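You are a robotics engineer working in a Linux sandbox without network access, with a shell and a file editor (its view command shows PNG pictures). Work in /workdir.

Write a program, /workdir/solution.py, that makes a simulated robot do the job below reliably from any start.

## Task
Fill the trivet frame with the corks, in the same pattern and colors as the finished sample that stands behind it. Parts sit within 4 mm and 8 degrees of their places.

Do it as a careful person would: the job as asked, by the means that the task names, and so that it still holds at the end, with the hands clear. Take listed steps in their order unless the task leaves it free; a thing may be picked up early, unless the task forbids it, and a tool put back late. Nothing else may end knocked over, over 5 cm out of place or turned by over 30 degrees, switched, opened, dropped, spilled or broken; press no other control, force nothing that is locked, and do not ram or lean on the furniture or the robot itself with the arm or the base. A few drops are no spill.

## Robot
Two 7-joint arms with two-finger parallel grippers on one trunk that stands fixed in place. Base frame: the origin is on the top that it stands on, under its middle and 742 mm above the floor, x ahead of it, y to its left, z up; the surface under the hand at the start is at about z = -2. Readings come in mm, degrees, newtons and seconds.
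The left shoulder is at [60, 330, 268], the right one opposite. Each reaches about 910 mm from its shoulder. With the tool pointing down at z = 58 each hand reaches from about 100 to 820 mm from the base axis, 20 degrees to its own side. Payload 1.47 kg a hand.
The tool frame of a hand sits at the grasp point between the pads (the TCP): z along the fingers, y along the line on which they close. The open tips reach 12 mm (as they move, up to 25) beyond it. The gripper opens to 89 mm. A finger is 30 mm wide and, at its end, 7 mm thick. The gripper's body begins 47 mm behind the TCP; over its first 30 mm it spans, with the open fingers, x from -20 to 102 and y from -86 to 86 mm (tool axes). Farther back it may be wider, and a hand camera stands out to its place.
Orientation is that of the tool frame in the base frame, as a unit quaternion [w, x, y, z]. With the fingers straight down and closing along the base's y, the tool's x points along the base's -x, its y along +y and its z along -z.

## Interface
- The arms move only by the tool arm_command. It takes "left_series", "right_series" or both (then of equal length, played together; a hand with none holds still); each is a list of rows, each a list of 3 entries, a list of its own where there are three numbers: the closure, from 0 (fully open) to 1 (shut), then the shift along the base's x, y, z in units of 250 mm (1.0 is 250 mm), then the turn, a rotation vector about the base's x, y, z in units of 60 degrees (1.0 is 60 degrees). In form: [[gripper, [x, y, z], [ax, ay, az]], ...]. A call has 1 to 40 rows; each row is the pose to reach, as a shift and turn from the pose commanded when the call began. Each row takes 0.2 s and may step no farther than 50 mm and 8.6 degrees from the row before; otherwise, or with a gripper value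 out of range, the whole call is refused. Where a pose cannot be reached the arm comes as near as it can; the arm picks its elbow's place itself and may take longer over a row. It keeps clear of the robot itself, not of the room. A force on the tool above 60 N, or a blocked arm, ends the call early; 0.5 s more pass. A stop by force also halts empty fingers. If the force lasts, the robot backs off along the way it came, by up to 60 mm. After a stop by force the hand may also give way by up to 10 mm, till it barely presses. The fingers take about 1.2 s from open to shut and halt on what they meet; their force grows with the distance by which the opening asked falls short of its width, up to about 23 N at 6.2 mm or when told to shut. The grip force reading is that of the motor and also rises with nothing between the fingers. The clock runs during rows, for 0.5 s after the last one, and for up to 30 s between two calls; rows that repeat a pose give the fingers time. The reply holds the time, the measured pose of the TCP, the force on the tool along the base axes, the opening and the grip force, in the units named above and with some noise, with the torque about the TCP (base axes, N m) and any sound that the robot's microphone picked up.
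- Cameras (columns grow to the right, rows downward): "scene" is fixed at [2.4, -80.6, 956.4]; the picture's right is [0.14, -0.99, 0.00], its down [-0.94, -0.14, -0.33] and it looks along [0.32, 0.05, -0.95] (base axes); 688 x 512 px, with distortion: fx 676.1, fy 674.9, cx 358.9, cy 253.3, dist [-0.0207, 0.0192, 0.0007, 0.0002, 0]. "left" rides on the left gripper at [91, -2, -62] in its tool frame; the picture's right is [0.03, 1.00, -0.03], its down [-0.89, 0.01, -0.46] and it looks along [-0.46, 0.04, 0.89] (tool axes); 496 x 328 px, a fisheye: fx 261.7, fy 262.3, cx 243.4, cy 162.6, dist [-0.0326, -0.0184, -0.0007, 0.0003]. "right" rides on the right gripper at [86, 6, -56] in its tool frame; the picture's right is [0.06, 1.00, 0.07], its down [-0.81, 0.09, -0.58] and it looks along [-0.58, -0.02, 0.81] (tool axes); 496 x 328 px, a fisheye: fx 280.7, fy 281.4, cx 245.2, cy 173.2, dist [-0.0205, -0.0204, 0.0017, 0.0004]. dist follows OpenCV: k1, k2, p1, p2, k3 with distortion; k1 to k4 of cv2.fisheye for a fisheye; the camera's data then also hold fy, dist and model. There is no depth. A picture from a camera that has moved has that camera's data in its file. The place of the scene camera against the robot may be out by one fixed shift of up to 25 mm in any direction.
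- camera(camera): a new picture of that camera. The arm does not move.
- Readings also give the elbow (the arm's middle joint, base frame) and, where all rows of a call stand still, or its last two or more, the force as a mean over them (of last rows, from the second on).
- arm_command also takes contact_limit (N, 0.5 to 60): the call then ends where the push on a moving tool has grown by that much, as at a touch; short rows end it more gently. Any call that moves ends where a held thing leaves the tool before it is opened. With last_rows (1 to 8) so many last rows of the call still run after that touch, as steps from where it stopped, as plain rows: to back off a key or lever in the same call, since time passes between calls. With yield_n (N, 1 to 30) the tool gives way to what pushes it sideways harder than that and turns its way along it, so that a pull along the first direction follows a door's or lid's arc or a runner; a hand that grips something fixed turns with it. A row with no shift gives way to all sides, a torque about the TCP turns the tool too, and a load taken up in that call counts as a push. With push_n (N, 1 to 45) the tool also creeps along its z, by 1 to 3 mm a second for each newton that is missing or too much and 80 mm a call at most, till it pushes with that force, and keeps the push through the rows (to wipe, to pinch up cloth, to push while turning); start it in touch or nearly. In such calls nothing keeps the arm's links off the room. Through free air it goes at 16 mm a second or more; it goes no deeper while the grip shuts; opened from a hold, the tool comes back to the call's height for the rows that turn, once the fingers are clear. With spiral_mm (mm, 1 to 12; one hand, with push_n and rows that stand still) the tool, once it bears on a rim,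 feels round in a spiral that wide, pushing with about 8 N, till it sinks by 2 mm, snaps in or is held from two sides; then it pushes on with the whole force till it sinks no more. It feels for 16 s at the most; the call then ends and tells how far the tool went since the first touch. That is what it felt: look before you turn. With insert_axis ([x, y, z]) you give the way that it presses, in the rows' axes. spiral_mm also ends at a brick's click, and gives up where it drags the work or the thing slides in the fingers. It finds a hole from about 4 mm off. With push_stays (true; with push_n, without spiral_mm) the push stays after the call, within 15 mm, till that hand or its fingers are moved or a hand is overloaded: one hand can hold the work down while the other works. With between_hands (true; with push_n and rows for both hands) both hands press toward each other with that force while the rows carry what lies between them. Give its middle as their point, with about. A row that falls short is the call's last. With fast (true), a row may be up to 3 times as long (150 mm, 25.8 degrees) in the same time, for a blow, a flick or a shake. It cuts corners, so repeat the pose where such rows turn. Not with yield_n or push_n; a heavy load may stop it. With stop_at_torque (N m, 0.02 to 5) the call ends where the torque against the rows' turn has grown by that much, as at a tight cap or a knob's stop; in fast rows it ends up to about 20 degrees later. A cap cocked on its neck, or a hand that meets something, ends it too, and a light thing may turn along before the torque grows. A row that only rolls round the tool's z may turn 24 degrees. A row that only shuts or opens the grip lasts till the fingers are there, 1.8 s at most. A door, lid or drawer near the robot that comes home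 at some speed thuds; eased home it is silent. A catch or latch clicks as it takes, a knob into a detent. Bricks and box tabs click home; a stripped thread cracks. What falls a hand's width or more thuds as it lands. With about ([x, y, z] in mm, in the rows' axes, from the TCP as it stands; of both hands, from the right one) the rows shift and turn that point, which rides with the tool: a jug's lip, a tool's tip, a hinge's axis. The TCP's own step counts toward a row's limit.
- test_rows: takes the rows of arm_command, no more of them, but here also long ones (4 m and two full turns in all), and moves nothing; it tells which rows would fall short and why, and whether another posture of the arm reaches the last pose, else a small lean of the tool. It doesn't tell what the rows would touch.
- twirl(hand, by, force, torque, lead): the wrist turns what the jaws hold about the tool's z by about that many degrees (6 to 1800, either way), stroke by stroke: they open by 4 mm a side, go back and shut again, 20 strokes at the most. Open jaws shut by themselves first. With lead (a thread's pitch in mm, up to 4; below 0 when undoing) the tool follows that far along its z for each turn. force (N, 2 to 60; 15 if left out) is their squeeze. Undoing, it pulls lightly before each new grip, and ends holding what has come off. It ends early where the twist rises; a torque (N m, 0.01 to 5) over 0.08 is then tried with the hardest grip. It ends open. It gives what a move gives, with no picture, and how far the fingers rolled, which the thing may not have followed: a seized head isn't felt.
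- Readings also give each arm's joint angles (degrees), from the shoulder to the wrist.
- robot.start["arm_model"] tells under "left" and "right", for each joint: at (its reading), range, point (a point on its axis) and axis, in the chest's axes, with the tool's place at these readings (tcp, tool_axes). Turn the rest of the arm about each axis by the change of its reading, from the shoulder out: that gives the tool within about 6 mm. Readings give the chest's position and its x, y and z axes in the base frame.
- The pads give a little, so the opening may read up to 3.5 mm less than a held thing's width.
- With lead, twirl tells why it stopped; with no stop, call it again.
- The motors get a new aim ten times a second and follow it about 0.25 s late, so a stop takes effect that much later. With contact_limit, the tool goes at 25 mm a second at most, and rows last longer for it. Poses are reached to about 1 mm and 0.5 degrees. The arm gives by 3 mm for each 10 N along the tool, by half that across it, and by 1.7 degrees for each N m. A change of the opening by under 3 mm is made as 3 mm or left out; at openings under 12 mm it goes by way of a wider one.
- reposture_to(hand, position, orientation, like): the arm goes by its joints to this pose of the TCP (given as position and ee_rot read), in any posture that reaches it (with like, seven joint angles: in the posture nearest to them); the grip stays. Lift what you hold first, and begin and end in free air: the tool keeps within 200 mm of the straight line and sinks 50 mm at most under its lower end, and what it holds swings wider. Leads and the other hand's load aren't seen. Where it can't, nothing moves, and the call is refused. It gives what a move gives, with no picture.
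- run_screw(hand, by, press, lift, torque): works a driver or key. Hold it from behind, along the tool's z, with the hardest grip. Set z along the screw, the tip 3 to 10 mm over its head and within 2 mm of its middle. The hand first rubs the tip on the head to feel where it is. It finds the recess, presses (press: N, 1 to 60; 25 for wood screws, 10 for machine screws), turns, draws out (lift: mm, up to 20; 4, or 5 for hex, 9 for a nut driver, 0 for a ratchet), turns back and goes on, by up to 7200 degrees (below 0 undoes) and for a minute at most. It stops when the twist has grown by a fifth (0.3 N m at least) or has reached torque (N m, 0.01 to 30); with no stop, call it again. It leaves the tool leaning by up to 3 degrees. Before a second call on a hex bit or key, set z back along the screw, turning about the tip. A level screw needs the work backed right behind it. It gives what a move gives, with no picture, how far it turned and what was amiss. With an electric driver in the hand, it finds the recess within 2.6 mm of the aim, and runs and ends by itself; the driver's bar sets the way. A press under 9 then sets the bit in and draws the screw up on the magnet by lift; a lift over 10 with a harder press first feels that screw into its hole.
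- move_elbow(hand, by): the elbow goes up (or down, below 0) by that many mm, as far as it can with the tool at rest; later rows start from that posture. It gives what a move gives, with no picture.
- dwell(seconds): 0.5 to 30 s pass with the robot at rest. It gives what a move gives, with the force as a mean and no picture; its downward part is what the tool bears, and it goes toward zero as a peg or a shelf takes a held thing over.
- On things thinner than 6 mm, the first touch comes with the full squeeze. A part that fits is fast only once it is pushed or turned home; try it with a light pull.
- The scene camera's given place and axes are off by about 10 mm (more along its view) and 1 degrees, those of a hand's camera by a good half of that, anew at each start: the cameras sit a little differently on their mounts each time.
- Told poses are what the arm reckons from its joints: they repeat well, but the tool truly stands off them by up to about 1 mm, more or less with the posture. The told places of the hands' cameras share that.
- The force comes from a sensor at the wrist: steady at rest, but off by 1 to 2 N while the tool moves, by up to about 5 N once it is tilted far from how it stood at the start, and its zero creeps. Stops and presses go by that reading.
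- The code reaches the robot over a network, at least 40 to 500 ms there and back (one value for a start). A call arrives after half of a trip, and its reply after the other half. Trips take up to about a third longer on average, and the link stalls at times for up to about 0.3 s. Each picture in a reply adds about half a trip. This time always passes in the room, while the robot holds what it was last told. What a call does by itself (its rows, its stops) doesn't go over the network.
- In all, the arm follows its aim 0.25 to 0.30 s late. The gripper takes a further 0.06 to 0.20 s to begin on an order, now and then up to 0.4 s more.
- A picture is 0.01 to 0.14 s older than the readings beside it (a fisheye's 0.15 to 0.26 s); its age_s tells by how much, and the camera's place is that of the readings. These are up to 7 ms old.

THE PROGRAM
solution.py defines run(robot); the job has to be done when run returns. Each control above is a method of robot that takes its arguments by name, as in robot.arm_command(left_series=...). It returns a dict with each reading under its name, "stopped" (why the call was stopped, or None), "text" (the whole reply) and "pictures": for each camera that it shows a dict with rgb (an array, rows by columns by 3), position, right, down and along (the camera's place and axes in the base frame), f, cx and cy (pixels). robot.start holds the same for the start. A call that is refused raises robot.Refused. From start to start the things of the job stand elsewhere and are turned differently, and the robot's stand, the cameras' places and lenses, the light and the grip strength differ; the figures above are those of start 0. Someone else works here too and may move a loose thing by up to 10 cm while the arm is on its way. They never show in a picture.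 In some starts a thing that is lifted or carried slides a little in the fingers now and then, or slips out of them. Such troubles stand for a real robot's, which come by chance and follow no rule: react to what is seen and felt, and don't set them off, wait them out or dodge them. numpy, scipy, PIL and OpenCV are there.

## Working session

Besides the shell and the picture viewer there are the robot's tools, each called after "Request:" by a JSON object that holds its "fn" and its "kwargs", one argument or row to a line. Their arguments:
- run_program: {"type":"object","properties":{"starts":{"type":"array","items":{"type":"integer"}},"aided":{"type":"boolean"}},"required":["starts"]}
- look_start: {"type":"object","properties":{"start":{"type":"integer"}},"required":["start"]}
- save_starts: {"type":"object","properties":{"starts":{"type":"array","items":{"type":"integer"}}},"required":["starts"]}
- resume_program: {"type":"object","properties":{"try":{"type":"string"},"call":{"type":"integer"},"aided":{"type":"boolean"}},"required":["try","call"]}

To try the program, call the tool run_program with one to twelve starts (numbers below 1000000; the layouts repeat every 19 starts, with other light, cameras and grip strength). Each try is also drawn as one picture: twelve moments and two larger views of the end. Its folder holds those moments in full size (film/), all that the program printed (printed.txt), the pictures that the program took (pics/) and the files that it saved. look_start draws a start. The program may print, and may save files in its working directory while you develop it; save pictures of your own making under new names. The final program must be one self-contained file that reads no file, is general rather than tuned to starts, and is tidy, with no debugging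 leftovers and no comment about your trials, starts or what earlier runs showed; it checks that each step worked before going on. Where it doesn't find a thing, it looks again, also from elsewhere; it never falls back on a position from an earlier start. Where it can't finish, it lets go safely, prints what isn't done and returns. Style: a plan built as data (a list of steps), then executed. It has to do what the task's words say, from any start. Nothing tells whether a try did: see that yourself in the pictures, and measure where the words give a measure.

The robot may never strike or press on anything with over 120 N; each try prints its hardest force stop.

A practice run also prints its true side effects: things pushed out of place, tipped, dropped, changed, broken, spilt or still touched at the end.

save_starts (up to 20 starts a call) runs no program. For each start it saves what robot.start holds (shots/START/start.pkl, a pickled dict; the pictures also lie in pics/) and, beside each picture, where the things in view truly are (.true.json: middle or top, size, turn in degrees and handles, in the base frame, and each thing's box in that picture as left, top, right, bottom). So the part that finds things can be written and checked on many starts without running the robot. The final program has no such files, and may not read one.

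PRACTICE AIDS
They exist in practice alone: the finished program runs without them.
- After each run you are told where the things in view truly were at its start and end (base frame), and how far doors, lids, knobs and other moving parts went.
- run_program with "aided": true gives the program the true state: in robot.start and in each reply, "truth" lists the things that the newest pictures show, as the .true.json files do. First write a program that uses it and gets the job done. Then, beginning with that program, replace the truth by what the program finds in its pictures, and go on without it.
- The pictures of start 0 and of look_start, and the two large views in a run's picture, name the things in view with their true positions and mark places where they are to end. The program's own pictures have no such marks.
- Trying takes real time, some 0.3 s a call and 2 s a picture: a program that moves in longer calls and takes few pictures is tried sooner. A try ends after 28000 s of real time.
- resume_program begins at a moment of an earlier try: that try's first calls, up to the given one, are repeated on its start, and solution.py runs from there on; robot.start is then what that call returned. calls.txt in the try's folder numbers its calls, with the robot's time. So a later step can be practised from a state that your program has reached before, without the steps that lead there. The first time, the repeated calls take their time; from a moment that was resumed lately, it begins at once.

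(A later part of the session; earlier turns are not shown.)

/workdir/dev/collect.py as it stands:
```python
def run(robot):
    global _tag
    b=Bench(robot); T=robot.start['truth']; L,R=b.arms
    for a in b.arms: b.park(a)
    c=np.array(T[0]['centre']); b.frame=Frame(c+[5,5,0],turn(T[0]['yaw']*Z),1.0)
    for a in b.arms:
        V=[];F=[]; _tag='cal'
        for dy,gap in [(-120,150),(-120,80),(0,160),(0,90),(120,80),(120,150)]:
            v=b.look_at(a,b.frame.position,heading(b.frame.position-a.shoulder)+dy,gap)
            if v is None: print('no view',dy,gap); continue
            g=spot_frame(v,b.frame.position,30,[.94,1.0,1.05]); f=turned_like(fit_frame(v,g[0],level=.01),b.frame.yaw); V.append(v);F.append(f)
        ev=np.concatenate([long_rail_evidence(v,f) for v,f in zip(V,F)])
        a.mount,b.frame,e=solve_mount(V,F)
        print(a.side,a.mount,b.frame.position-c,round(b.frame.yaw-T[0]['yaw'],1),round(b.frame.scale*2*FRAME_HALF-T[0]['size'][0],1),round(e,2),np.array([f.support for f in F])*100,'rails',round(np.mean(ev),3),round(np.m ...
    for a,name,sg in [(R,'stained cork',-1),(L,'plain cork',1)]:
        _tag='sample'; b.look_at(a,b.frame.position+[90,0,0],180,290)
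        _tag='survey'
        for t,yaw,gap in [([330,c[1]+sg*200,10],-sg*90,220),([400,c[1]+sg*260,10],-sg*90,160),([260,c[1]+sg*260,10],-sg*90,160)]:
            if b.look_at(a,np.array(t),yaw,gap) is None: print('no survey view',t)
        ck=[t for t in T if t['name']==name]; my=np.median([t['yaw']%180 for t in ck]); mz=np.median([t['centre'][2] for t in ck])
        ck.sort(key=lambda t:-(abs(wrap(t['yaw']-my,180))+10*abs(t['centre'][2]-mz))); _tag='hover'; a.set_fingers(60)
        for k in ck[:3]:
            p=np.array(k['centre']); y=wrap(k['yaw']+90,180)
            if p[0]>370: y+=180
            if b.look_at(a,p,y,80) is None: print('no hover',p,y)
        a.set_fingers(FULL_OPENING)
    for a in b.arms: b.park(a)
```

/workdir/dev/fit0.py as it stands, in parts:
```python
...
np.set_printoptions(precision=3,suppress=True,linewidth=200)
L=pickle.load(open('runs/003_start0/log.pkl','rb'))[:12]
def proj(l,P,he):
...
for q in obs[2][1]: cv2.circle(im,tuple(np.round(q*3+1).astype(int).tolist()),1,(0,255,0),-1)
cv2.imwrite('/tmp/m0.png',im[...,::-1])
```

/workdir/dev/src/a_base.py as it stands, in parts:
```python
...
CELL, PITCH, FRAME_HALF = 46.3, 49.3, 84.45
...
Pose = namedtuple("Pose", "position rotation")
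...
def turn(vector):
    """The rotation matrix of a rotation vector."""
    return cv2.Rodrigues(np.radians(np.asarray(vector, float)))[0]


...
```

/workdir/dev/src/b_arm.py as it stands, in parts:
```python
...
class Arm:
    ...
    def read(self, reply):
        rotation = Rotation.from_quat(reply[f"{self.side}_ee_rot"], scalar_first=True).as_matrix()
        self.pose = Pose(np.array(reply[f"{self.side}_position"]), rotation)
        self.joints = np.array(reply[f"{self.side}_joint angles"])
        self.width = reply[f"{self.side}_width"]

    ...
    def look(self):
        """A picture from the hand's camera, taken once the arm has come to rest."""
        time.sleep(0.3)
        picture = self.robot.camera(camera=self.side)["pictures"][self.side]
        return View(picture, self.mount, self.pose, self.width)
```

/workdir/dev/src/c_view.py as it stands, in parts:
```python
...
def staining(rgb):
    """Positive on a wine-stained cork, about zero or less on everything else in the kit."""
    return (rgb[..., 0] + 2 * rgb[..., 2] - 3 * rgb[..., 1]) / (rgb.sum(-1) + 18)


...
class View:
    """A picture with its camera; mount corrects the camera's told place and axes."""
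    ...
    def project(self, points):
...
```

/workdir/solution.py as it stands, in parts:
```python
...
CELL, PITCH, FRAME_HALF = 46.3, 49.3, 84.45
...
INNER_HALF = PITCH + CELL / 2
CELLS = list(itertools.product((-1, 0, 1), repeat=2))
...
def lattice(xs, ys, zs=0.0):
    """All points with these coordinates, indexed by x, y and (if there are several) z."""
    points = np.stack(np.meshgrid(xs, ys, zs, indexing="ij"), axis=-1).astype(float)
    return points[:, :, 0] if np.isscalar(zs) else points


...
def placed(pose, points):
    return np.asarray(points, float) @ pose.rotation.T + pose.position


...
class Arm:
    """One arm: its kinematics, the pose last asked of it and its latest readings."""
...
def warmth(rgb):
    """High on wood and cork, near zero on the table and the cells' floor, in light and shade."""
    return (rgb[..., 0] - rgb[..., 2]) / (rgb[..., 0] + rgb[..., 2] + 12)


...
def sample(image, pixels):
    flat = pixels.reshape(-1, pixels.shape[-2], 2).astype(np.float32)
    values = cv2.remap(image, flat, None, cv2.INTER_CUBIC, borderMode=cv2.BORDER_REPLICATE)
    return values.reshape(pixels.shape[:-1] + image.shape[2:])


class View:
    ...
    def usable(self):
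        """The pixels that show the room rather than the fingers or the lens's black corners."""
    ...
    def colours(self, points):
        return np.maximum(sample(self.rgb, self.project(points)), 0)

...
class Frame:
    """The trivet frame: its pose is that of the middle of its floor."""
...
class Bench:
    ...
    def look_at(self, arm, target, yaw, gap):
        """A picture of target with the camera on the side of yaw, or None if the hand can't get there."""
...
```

```bash
cd /workdir; cat > dev/h.py <<'EOF'
import glob,pickle,json,time,sys,os
exec(''.join(open(f).read() for f in sorted(glob.glob('/workdir/dev/src/*.py'))))
np.set_printoptions(precision=2,suppress=True,linewidth=200)
def load(d):
    log,vs=pickle.load(open(d+'/log.pkl','rb')); out=[]
    for v in vs:
        r=log[v['call']][2]; w=View(r['pictures'][v['side']],v['mount'],Pose(*v['tool']),v['opening']); w.tag=v['tag']; w.side=v['side']; w.truth=r.get('truth'); w.call=v['call']; w.extra=v; out.append(w)
    return log,out
def sheet(ims,name,cols=4,z=1):
    ims=[cv2.resize(np.clip(i,0,255).astype(np.uint8),None,fx=z,fy=z,interpolation=cv2.INTER_CUBIC) for i in ims]
    while len(ims)%cols: ims.append(0*ims[0])
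    cv2.imwrite(name,np.vstack([np.hstack(ims[i:i+cols]) for i in range(0,len(ims),cols)])[...,::-1])
def dots(im,px,c=(0,255,0),z=1):
    for p in px.reshape(-1,2):
        x,y=np.round((p+.5)*z-.5).astype(int)
        if 0<=x<im.shape[1] and 0<=y<im.shape[0]: im[y,x]=c
    return im
def label(im,t,p=(3,12),c=(0,255,0)): cv2.putText(im,str(t),tuple(int(x) for x in p),0,.4,c,1); return im
EOF
cat > /tmp/t.py <<'EOF'
exec(open('dev/h.py').read())
ims=[]
for d in sorted(glob.glob('runs/007*')):
    log,V=load(d); T=log[0][2]['truth'][0]; s=T['size'][0]/168.9; obs=[]
    for v in V:
        if v.tag=='sample':
            m=cv2.GaussianBlur(staining(v.rgb),(0,0),1)>.22; m=ndimage.binary_opening(m&(v.usable>0),iterations=4); lab,n=ndimage.label(m)
            a=ndimage.sum(m,lab,range(1,n+1)); idx=np.argsort(-a)[:4]+1; c=np.array(ndimage.center_of_mass(m,lab,idx))[:,::-1]; obs.append((v,c))
    ims+=[v.rgb for v in V if v.tag=='sample'][:1]+[np.repeat(staining(v.rgb)[...,None],3,2)*300+60 for v in V if v.tag=='sample'][1:]+[v.rgb for v in V if v.tag=='survey'][2:]
    def res(x):
        Rm=turn(x[3]*Z)@turn(-x[4]*Y); P=x[:3]+s*PITCH*np.array([X,-X,Y,-Y])@Rm.T
        return np.concatenate([(lambda d:d[np.arange(4),np.linalg.norm(d,axis=2).argmin(1)].ravel())(v.project(P)[:,None]-c) for v,c in obs])
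    r=min((least_squares(res,[T['centre'][0]+dx,T['centre'][1]+dy,100,0,55]) for dx in(220,260,300) for dy in (-60,-20,20,60)),key=lambda r:r.cost); print(d,r.x,(r.x[2]-T['foot_top_z'][0])/s,r.cost)
    if '16' in d:
        v=View(log[0][2]['pictures']['scene']); print('frame px',v.project(np.array(T['centre'])+9*Z),v.project(r.x[:3]))
        off=v.project(r.x[:3])-[120+1085/3,680/3]; Rm=turn(r.x[3]*Z)
        for nm,p in dict(top=(1297,590),topback=(1315,600),front=(1050,1038),back=(1368,988),ledge=(1055,965)).items():
            q=least_squares(lambda u:v.project(r.x[:3]*[1,1,0]+Rm@[u[0],-84*s,u[1]+T['foot_top_z'][0]])-off-[120+p[0]/3,p[1]/3],[0,50]).x; print(nm,q/s)
sheet(ims,'/tmp/m0.png')
EOF
python3 /tmp/t.py
```

```text
runs/007_start13 [  9610294.26    130029.93 -10385805.25       -57.52       114.19] -10631278.706334608 2.2747097202556543
runs/007_start16 [564.99 187.64 111.93   1.18  61.71] 121.7363224955442 3.0619318813358083
frame px [254.26 328.24] [482.51 220.96]
top [ 51.4 186.5]
topback [ 61.02 181.11]
front [-48.93 -17.23]
back [118.23 -17.7 ]
ledge [-49.52  20.35]
runs/007_start4 [546.98 247.96 109.1   -0.52  55.07] 115.29663222616253 39.08799414199363
```

View /tmp/m0.png

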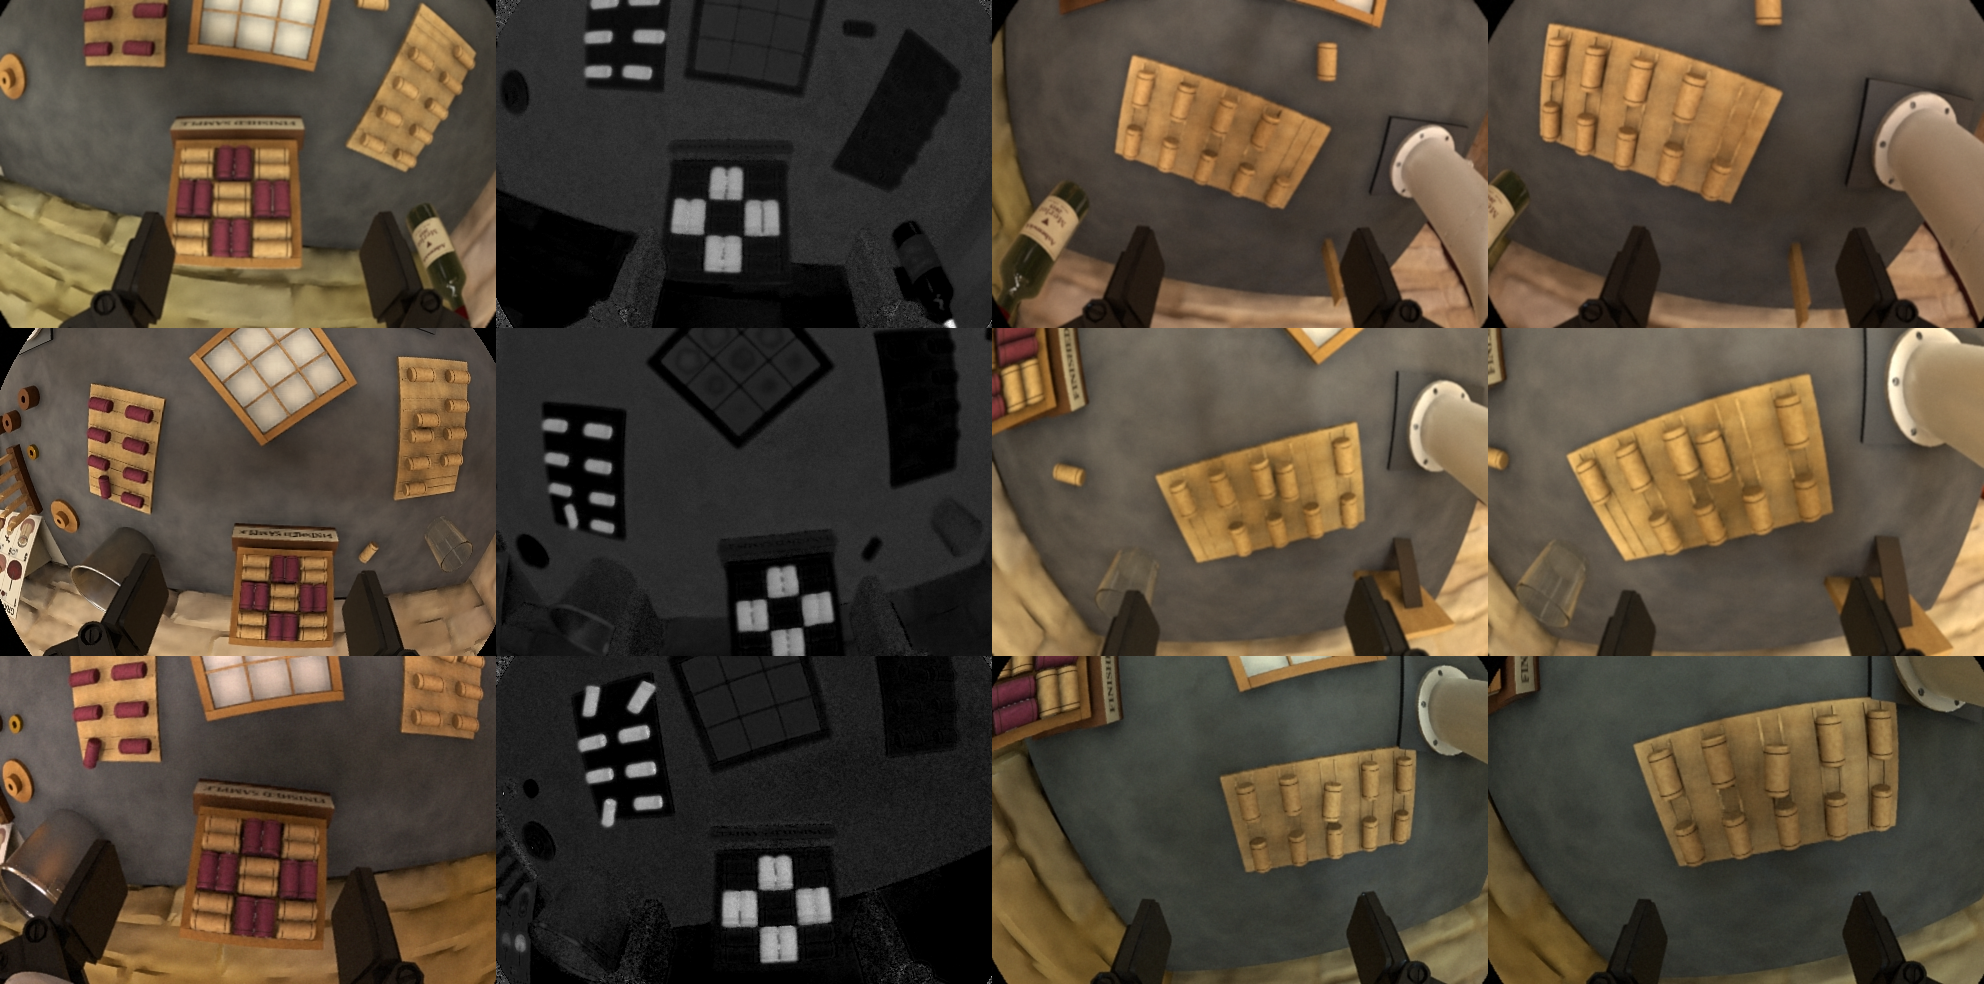

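```bash
cd /workdir; cat > dev/src/f_sample.py <<'EOF'
# ---------------------------------------------------------------- the sample

SAMPLE_SLOPE, SAMPLE_MIDDLE = 60.0, 120.0


@dataclass
class Sample:
    """The finished trivet on its stand; x runs up its face and y along the rail it stands on.

    pattern tells for each cell whether its corks are stained and whether they lie along y."""
    position: np.ndarray
    yaw: float
    scale: float
    pattern: dict = None

    def at(self, points):
        face = Pose(self.position, turn(self.yaw * Z) @ turn(-SAMPLE_SLOPE * Y))
        return placed(face, self.scale * points)

    def top(self, points, grow=0.0):
        """The height of the sample and its stand under these points; -inf beside them."""
        local, grow = (points - self.position) @ turn(self.yaw * Z) / self.scale, grow / self.scale
        depth, side = local[..., 0], np.abs(local[..., 1])
        height = np.interp(depth + grow, [-45, 40], [-75, 78])
        over = (side < FRAME_HALF + grow) & (depth > -58 - grow) & (depth < 115 + grow)
        return np.where(over, self.position[2] + self.scale * height, -np.inf)


def read_sample(view, frame):
    """Find the sample behind the frame; its pattern stays None unless every cell reads clearly."""
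    smooth = cv2.GaussianBlur(view.rgb, (0, 0), 1.5)
    stained = np.clip((staining(smooth) - 0.1) / 0.2, 0, 1)
    plain = np.clip((warmth(smooth) - 0.12) / 0.12, 0, 1) * (1 - stained)
    kinds = np.where(view.usable[..., None] > 0, np.dstack([stained, plain]), np.float32(0.4))
    middles = PITCH * np.pad(CELLS, ((0, 0), (0, 1)))
    inside = (middles[:, None, None] + lattice([-18, 0, 18], [-18, 0, 18])).reshape(-1, 3)
    rim = np.array([(INNER_HALF + 4) * out + place * np.cross(Z, out)
                    for out in (X, Y, -X, -Y) for place in np.linspace(-66, 66, 9)])

    def match(places, yaw):
        points = places[:, None] + Sample(np.zeros(3), yaw, frame.scale).at(np.vstack([inside, rim]))
        seen = sample(kinds, view.project(points))
        cells = seen[:, :len(inside)].reshape(len(places), 9, -1, 2).mean(2)
        return (cells * (1.5, 1.0)).max(-1).sum(-1) + 3 * seen[:, len(inside):, 1].mean(1)

    height = frame.table + SAMPLE_MIDDLE * frame.scale
    places = lattice(frame.position[0] + np.arange(130, 440, 7), frame.position[1] + np.arange(-280, 280, 7), height)
    places, yaws = places.reshape(-1, 3), np.arange(-50, 51, 10.0)
    matches = np.array([match(places, yaw) for yaw in yaws])
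    yaw, place = np.unravel_index(matches.argmax(), matches.shape)
    position, yaw = places[place], yaws[yaw]
    for step in (3.0, 2.0, 1.0):
        places = position + step * lattice(*[np.arange(-2, 3)] * 3).reshape(-1, 3)
        yaws = yaw + step * np.arange(-2, 3)
        matches = np.array([match(places, yaw) for yaw in yaws]) - 1e-3 * (places[:, 2] - height) ** 2
        yaw, place = np.unravel_index(matches.argmax(), matches.shape)
        position, yaw = places[place], yaws[yaw]

    found = Sample(position, yaw, frame.scale)
    steps = np.arange(-14, 15, 2.0)
    points = found.at(middles[:, None, None] + lattice(steps, steps))
    shares = sample(kinds, view.project(points)).mean((1, 2))
    brightness = np.log(view.colours(points)[..., 0] + 12)
    grooves = np.array([profile[:, np.abs(steps) > 7].mean(1) - profile[:, np.abs(steps) < 5].min(1)
                        for profile in (brightness.mean(2), brightness.mean(1))])
    if shares.max(1).min() > 0.7 and np.abs(grooves[0] - grooves[1]).min() > 0.05:
        found.pattern = {cell: (bool(share[0] > share[1]), bool(groove[0] > groove[1]))
                         for cell, share, groove in zip(CELLS, shares, grooves.T)}
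    return found


EOF
cat > /tmp/t.py <<'EOF'
exec(open('dev/h.py').read())
def show(s): return None if not s.pattern else ''.join({(0,1):'-',(1,0):'I'}.get(v,'?') for v in s.pattern.values())
for d in sorted(glob.glob('runs/007*')):
    log,V=load(d); T=log[0][2]['truth'][0]; s=T['size'][0]/168.9; fr=Frame(np.array(T['centre']),np.eye(3),s)
    for v in V:
        if v.tag=='sample':
            t=time.time(); S=read_sample(v,fr); print(d,S.position,S.yaw,round((S.position[2]-fr.table)/s),show(S),round(time.time()-t,1))
class R: pass
for st in range(19):
    R.start=pickle.load(open(f'shots/{st}/start.pkl','rb')); T=json.load(open(f'shots/{st}/pics/000_scene.true.json'))['things'][0]; fr=Frame(np.array(T['centre']),np.eye(3),T['size'][0]/168.9)
    a=Arm(R,'left'); S=read_sample(View(R.start['pictures']['left'],a.mount,a.pose),fr); print(st,np.round(S.position-fr.position),S.yaw,show(S),end=' | ')
EOF
python3 /tmp/t.py
python3 - <<'EOF'
p='/workdir/dev/collect.py'; s=open(p).read()
s=s.replace("""        _tag='sample'; b.look_at(a,b.frame.position+[90,0,0],180,290)
""","""        _tag='sample'
        if not b.sample:
            S=read_sample(b.look_at(a,b.frame.position+[120,0,0],180,310),b.frame); b.sample=S; print(S.position,S.yaw,S.pattern and ''.join({(0,1):'-',(1,0):'I'}.get(v,'?') for v in S.pattern.values()))
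""").replace("            if b.look_at(a,p,y,80) is None: print('no hover',p,y)","            if b.look_at(a,p,y,85) is None and b.look_at(a,p,y+180,85) is None: print('no hover',p,y)")
s=s.replace("([330,c[1]+sg*200,10],-sg*90,220)","([330,c[1]+sg*280,10],-sg*90,250)").replace("sg*260","sg*290")
open(p,'w').write(s)
EOF
cat dev/src/*.py dev/collect.py dev/rec.py > solution.py
```

```text
runs/007_start13 [486.    15.   106.21] -1.0 118 -I-I-I-I- 0.5
runs/007_start13 [483.    17.   104.21] 0.0 116 -I-I-I-I- 0.5
runs/007_start16 [571.   189.   106.21] 1.0 116 -I-I-I-I- 0.5
runs/007_start16 [580.   188.   104.21] 3.0 114 -I-I-I-I- 0.5
runs/007_start4 [545.   249.   117.31] -1.0 123 -I-I-I-I- 0.4
runs/007_start4 [542.   248.   109.31] -1.0 115 -I-I-I-I- 0.4
0 [231. -35. 104.] -2.0 -I-I-I-I- | 1 [211. -22. 104.] -3.0 -I-I-I-I- | 2 [211.  26. 105.] 10.0 -I-I-I-I- | 3 [425. 124. 109.] -52.0 None | 4 [228.   3. 105.] 38.0 None | 5 [182. -85. 110.] -15.0 -I-I-I-I- | 6 [285.  -2. 107.] -15.0 -I-I-I-I- | 7 [206.  -8. 104.] 0.0 -I-I-I-I- | 8 [225. -89.  95.] -11.0 None | 9 [286. -15.  99.] 27.0 -I-I-I-I- | 10 [235.   8. 104.] 2.0 -I-I-I-I- | 11 [274.  -5. 104.] -11.0 None | 12 [239.  44. 108.] 14.0 -I-I-I-I- | 13 [229. -37. 106.] -1.0 -I-I-I-I- | 14 [204.  13. 109.] -3.0 -I-I-I-I- | 15 [245. -24. 107.] -26.0 -I-I-I-I- | 16 [341.  31. 101.] 2.0 -I-I-I-I- | 17 [ 347. -137.  101.] 51.0 None | 18 [275.  -3. 116.] 11.0 -I-I-I-I- | 
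```

```bash
cd /workdir && ls dev dev/src && ls -d runs/* | tail && wc -l dev/src/*.py
```

```text
dev:
base.py
base2.py
collect.py
fit0.py
h.py
kin.py
rec.py
src

dev/src:
a_base.py
b_arm.py
c_view.py
e_frame.py
f_sample.py
g_cell.py
runs/002_start9
runs/003_start0
runs/004_start0
runs/006_start0
runs/007_start13
runs/007_start16
runs/007_start4
  107 dev/src/a_base.py
  150 dev/src/b_arm.py
   91 dev/src/c_view.py
  157 dev/src/e_frame.py
   71 dev/src/f_sample.py
  109 dev/src/g_cell.py
  685 total
```

```bash
cd /workdir && cat dev/src/a_base.py dev/src/b_arm.py dev/src/c_view.py
```

```text
"""Fill the trivet frame with corks in the pattern of the finished sample.

Lengths are in mm and angles in degrees, in the robot's base frame unless said otherwise.
Each cork is pinched by the upper part of its flat ends, so that the fingers stay above the
cell's walls while it is lowered between them.
"""
import itertools
import time
from collections import Counter, namedtuple
from dataclasses import dataclass, replace
from functools import cached_property

import cv2
import numpy as np
from scipy import ndimage
from scipy.optimize import least_squares
from scipy.spatial.transform import Rotation

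# Proportions of the kit; their common scale is measured on the frame.
CORK_LENGTH, CORK_RADIUS, RING_OFFSET = 45.0, 11.0, 17.5
CELL, PITCH, FRAME_HALF = 46.3, 49.3, 84.45
FLOOR_HEIGHT, DIVIDER_HEIGHT, RIM_HEIGHT = 12.3, 9.0, 12.2
INNER_HALF = PITCH + CELL / 2
CELLS = list(itertools.product((-1, 0, 1), repeat=2))
BOARD_HEIGHT = 10.0

X, Y, Z = np.eye(3)
Pose = namedtuple("Pose", "position rotation")


class Setback(Exception):
    """A move or a look did not give what was expected; another way may still work."""


class GiveUp(Exception):
    """The job cannot go on."""


# ---------------------------------------------------------------- geometry

def turn(vector):
    """The rotation matrix of a rotation vector."""
    return cv2.Rodrigues(np.radians(np.asarray(vector, float)))[0]


def turn_between(start, end):
    return Rotation.from_matrix(end @ start.T).as_rotvec(degrees=True)


def unit(vectors):
    return vectors / (np.linalg.norm(vectors, axis=-1, keepdims=True) + 1e-12)


def distance(a, b):
    return float(np.linalg.norm(a - b))


def heading(vector):
    return float(np.degrees(np.arctan2(vector[1], vector[0])))


def wrap(angle, period=360.0):
    return (angle + period / 2) % period - period / 2


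def lattice(xs, ys, zs=0.0):
    """All points with these coordinates, indexed by x, y and (if there are several) z."""
    points = np.stack(np.meshgrid(xs, ys, zs, indexing="ij"), axis=-1).astype(float)
    return points[:, :, 0] if np.isscalar(zs) else points


def pointing_down(yaw, lean=0.0):
    """Fingers down with the camera on the side of yaw, then leant about the closing line."""
    return turn(yaw * Z) @ np.diag([1.0, -1.0, -1.0]) @ turn(lean * Y)


def placed(pose, points):
    return np.asarray(points, float) @ pose.rotation.T + pose.position


def seen_from(pose, points):
    return (points - pose.position) @ pose.rotation


def shifted(pose, shift):
    return Pose(pose.position + shift, pose.rotation)


def line(start, end, step=30.0):
    """The poses on the straight way from start (left out) to end."""
    shift, spin = end.position - start.position, turn_between(start.rotation, end.rotation)
    count = int(np.ceil(max(np.linalg.norm(shift) / step, np.linalg.norm(spin) / 8.0, 1.0)))
    return [Pose(start.position + part * shift, turn(part * spin) @ start.rotation)
            for part in np.arange(1, count + 1) / count]


def robust_fit(misses, start, stiffness, spread, rounds=3):
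    """Gauss-Newton that discounts misses beyond spread; stiffness ties each value to zero."""
    values = np.array(start, float)
    for _ in range(rounds):
        miss = misses(values)
        slope = np.array([misses(values + 0.01 * step) - miss for step in np.eye(len(values))]) / 0.01
        weighted = slope / (1 + (miss / spread) ** 2)
        values -= np.linalg.solve(weighted @ slope.T + np.diag(stiffness), weighted @ miss + stiffness * values)
    return values


# ---------------------------------------------------------------- arms

FULL_OPENING = 88.8
FINGER_HALF_WIDTH, FINGER_THICKNESS = 15.0, 7.0
LOWEST_ELBOW = 360.0


def tip_reach(opening):
    """How far the fingertips stand beyond the TCP; they swing on an arc."""
    return float(np.interp(opening, [0, 22, 44, 60, 75, 89], [25.0, 25.0, 23.7, 21.1, 17.2, 12.3]))


def hand_outline(opening):
    """Points on the knuckles, body, camera and wrist, in the tool frame."""
    half = opening / 2
    side = [(0, half + 22, -20), (0, half + 42, -50), (38, 50, -65), (-38, 50, -65),
            (75, 20, -60), (102, 20, -47), (125, 20, -78), (40, 40, -250), (-40, 40, -250)]
    return np.vstack([side, np.multiply(side, (1, -1, 1))])


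class Arm:
    """One arm: its kinematics, the pose last asked of it and its latest readings."""

    def __init__(self, robot, side):
        self.robot, self.side = robot, side
        model, chest = robot.start["arm_model"][side], np.array(robot.start["chest position"])
        self.model_joints, self.limits = np.array(model["at"]), np.array(model["range"])
        self.pivots, self.axes = np.array(model["point"]) + chest, np.array(model["axis"])
        self.model_pose = Pose(np.array(model["tcp"]) + chest, np.array(model["tool_axes"]).T)
        self.shoulder = self.pivots[0]
        self.mount = np.zeros(6)
        self.opening = FULL_OPENING
        self.read(robot.start)
        self.aim = self.pose

    def read(self, reply):
        rotation = Rotation.from_quat(reply[f"{self.side}_ee_rot"], scalar_first=True).as_matrix()
        self.pose = Pose(np.array(reply[f"{self.side}_position"]), rotation)
        self.joints = np.array(reply[f"{self.side}_joint angles"])
        self.width = reply[f"{self.side}_width"]

    def forward(self, joints):
        """The tool's pose, its Jacobian and the elbow's place at these joint angles."""
        rotation, shift, pivots, axes = np.eye(3), np.zeros(3), [], []
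        for pivot, axis, angle in zip(self.pivots, self.axes, joints - self.model_joints):
            pivots.append(rotation @ pivot + shift)
            axes.append(rotation @ axis)
            rotation = rotation @ turn(axis * angle)
            shift = pivots[-1] - rotation @ pivot
        pose = Pose(rotation @ self.model_pose.position + shift, rotation @ self.model_pose.rotation)
        axes = np.array(axes)
        jacobian = np.hstack([np.radians(np.cross(axes, pose.position - pivots)), 4 * axes]).T
        return pose, jacobian, pivots[3]

    def miss(self, joints, goal):
        pose = self.forward(joints)[0]
        return np.r_[pose.position - goal.position, 4 * turn_between(goal.rotation, pose.rotation)]

    def posture(self, goal):
        """Elbow-up joint angles for a pose, well inside the joints' ranges, or None."""
        sense, bearing = np.sign(self.axes[0, 2]), heading(goal.position - self.shoulder)
        roll = sense * wrap(bearing - heading(goal.rotation[:, 0]))
        natural = np.array([sense * bearing, -10, 0, 140, 0, 40, roll])
        pull = np.array([6, 2, 20, 2, 10, 2, 10]) * 1e-3
        margin = np.array([20, 20, 20, 8, 20, 20, 15])
        low, high = self.limits[:, 0] + margin, self.limits[:, 1] - margin
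        joints = least_squares(lambda q: np.r_[self.miss(q, goal), pull * (q - natural)],
                               np.clip(natural, low + 1, high - 1),
                               lambda q: np.vstack([self.forward(q)[1], np.diag(pull)]),
                               bounds=(low, high), max_nfev=40, ftol=1e-3).x
        easy = joints[3] > 35 and abs(joints[4]) < 40 and joints[5] > 14
        return joints if easy and np.linalg.norm(self.miss(joints, goal)) < 1 else None

    def follow(self, joints, path):
        """The joint angles after following a path with the least joint motion, or None at a limit."""
        for goal in path:
            for _ in range(3):
                _, jacobian, elbow = self.forward(joints)
                miss = self.miss(joints, goal)
                step = -np.linalg.pinv(jacobian) @ miss
                if abs(joints[6] + step[6]) > max(abs(joints[6]), self.limits[6, 1] - 15):
                    step = np.r_[-np.linalg.pinv(jacobian[:, :6]) @ miss, 0.0]
                joints = joints + step
            inside = (joints > self.limits[:, 0] + 2).all() and (joints < self.limits[:, 1] - 2).all()
            if not inside or elbow[2] < LOWEST_ELBOW or np.linalg.norm(self.miss(joints, goal)) > 1:
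                return None
        return joints

    def play(self, path, guard=None):
        """Follow a path row by row. True if it ran to its end, False if it was stopped."""
        options = {"contact_limit": guard} if guard else {}
        closure = float(np.clip(1 - self.opening / FULL_OPENING, 0, 1))
        while path:
            rows = []
            for pose in path[:40]:
                spin = turn_between(self.aim.rotation, pose.rotation)
                if np.linalg.norm(spin) > 160:
                    break
                rows.append([closure, ((pose.position - self.aim.position) / 250).tolist(), (spin / 60).tolist()])
            way, path = [self.aim] + path[:len(rows)], path[len(rows):]
            reply = self.robot.arm_command(**{f"{self.side}_series": rows}, **options)
            self.read(reply)
            self.aim = way[-1]
            if reply["stopped"]:
                passed = [pose for a, b in zip(way, way[1:]) for pose in [a] + line(a, b, 0.2)]
                self.aim = min(passed, key=lambda pose: distance(pose.position, self.pose.position))
                if "measured" in reply["stopped"] or not self.is_at_aim():
                    self.aim = self.pose
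                return False
            if not self.is_at_aim():
                self.aim = self.pose
                raise Setback(f"the {self.side} arm fell short of its aim")
        return True

    def is_at_aim(self):
        return (distance(self.aim.position, self.pose.position) < 3
                and np.linalg.norm(turn_between(self.aim.rotation, self.pose.rotation)) < 2)

    def move(self, goal, step=20.0, guard=None):
        """Go straight to a pose; with guard, stop at a touch of that force."""
        if self.follow(self.joints, line(self.aim, goal)) is None:
            raise Setback(f"the {self.side} arm cannot go straight there")
        return self.play(line(self.aim, goal, step), guard)

    def swing(self, goal, joints):
        """Go to a pose by the joints, ending in this posture."""
        orientation = Rotation.from_matrix(goal.rotation).as_quat(scalar_first=True)
        try:
            reply = self.robot.reposture_to(hand=self.side, position=goal.position.tolist(),
                                            orientation=orientation.tolist(), like=joints.tolist())
        except self.robot.Refused as refusal:
            raise Setback(f"the {self.side} arm: {refusal}") from refusal
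        self.read(reply)
        self.aim = goal
        if not self.is_at_aim():
            self.aim = self.pose
        return self.aim is goal

    def set_fingers(self, opening):
        if opening != self.opening:
            self.opening = opening
            self.play([self.aim])

    def look(self):
        """A picture from the hand's camera, taken once the arm has come to rest."""
        time.sleep(0.3)
        picture = self.robot.camera(camera=self.side)["pictures"][self.side]
        return View(picture, self.mount, self.pose, self.width)


# ---------------------------------------------------------------- pictures

PROFILE_STEP = 0.25


def warmth(rgb):
    """High on wood and cork, near zero on the table and the cells' floor, in light and shade."""
    return (rgb[..., 0] - rgb[..., 2]) / (rgb[..., 0] + rgb[..., 2] + 12)


def staining(rgb):
    """Positive on a wine-stained cork, about zero or less on everything else in the kit."""
    return (rgb[..., 0] + 2 * rgb[..., 2] - 3 * rgb[..., 1]) / (rgb.sum(-1) + 18)


def sample(image, pixels):
    flat = pixels.reshape(-1, pixels.shape[-2], 2).astype(np.float32)
    values = cv2.remap(image, flat, None, cv2.INTER_CUBIC, borderMode=cv2.BORDER_REPLICATE)
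    return values.reshape(pixels.shape[:-1] + image.shape[2:])


class View:
    """A picture with its camera; mount corrects the camera's told place and axes."""

    def __init__(self, picture, mount=np.zeros(6), tool=None, opening=FULL_OPENING):
        self.picture, self.tool, self.opening = picture, tool, opening
        self.rgb = np.asarray(picture["rgb"], np.float32)
        told = Pose(np.array(picture["position"]),
                    np.array([picture["right"], picture["down"], picture["along"]]).T)
        self.camera = Pose(placed(told, mount[:3]), told.rotation @ turn(mount[3:]))

    def project(self, points):
        local = seen_from(self.camera, points)
        flat = local[..., :2] / np.maximum(local[..., 2:], 1.0)
        radius = np.linalg.norm(flat, axis=-1, keepdims=True) + 1e-9
        k = self.picture.get("dist", np.zeros(5))
        if self.picture.get("model") == "fisheye":
            angle = np.arctan(radius)
            flat = flat * angle / radius * np.polyval([k[3], k[2], k[1], k[0], 1], np.minimum(angle, 1.3) ** 2)
        else:
            flat = flat * np.polyval([k[4], k[1], k[0], 1], np.minimum(radius, 1.0) ** 2)
        focal = self.picture["f"], self.picture.get("fy", self.picture["f"])
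        return flat * focal + (self.picture["cx"], self.picture["cy"])

    @cached_property
    def usable(self):
        """The pixels that show the room rather than the fingers or the lens's black corners."""
        regions = ndimage.label(cv2.blur(self.rgb, (3, 3)).max(-1) < 9)[0]
        corners = regions[::regions.shape[0] - 1, ::regions.shape[1] - 1]
        hidden = np.isin(regions, corners[corners > 0]).astype(np.uint8)
        if self.tool is not None:
            half, tip = self.opening / 2, tip_reach(self.opening)
            for side, (width, thickness, end) in itertools.product((-1, 1), [(15, 7, 0), (9, 12, 7), (10, 24, 36)]):
                box = lattice([-width, width], [side * half, side * (half + thickness)], [tip - end, tip - 60])
                self.fill(hidden, placed(self.tool, box), 1)
        return ndimage.binary_erosion(hidden == 0, iterations=3).astype(np.uint8)

    def fill(self, image, points, value):
        pixels = np.round(self.project(points.reshape(-1, 3))).astype(np.int32)
        cv2.fillConvexPoly(image, cv2.convexHull(pixels), value)

    def shows(self, points):
        pixels = np.clip(np.round(self.project(points)), 0, np.array(self.usable.shape[::-1]) - 1).astype(int)
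        return self.usable[pixels[..., 1], pixels[..., 0]] > 0

    def colours(self, points):
        return np.maximum(sample(self.rgb, self.project(points)), 0)

    def profiles(self, points, tangents, reach):
        """Colours across edges: the edges' pixels, their normals, the offsets and the colours there."""
        pixels = self.project(points)
        along = unit(self.project(points + 0.5 * tangents) - pixels)
        normals = along[:, ::-1] * (1, -1)
        offsets = np.arange(-reach - 2.5, reach + 2.6, PROFILE_STEP)
        across = pixels[:, None] + offsets[:, None] * normals[:, None]
        colours = np.mean([sample(self.rgb, across + shift * along[:, None]) for shift in (-1, 0, 1)], axis=0)
        return pixels, normals, offsets, np.maximum(colours, 0)


def derivative(profiles, order=1, blur=0.7):
    return ndimage.gaussian_filter1d(profiles - profiles.mean(1, keepdims=True), blur / PROFILE_STEP,
                                     axis=1, order=order, mode="nearest") / PROFILE_STEP ** order


def strongest(response, offsets, reach):
    """Offset and height of each profile's best peak within reach; nearer peaks are preferred."""
    peaks = (response >= ndimage.maximum_filter1d(response, 3, axis=1)) & (np.abs(offsets) <= reach)
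    best = np.argmax(response * peaks * (1 - 0.5 * (offsets / reach) ** 2), axis=1)
    return offsets[best], (response * peaks)[np.arange(len(best)), best]
```

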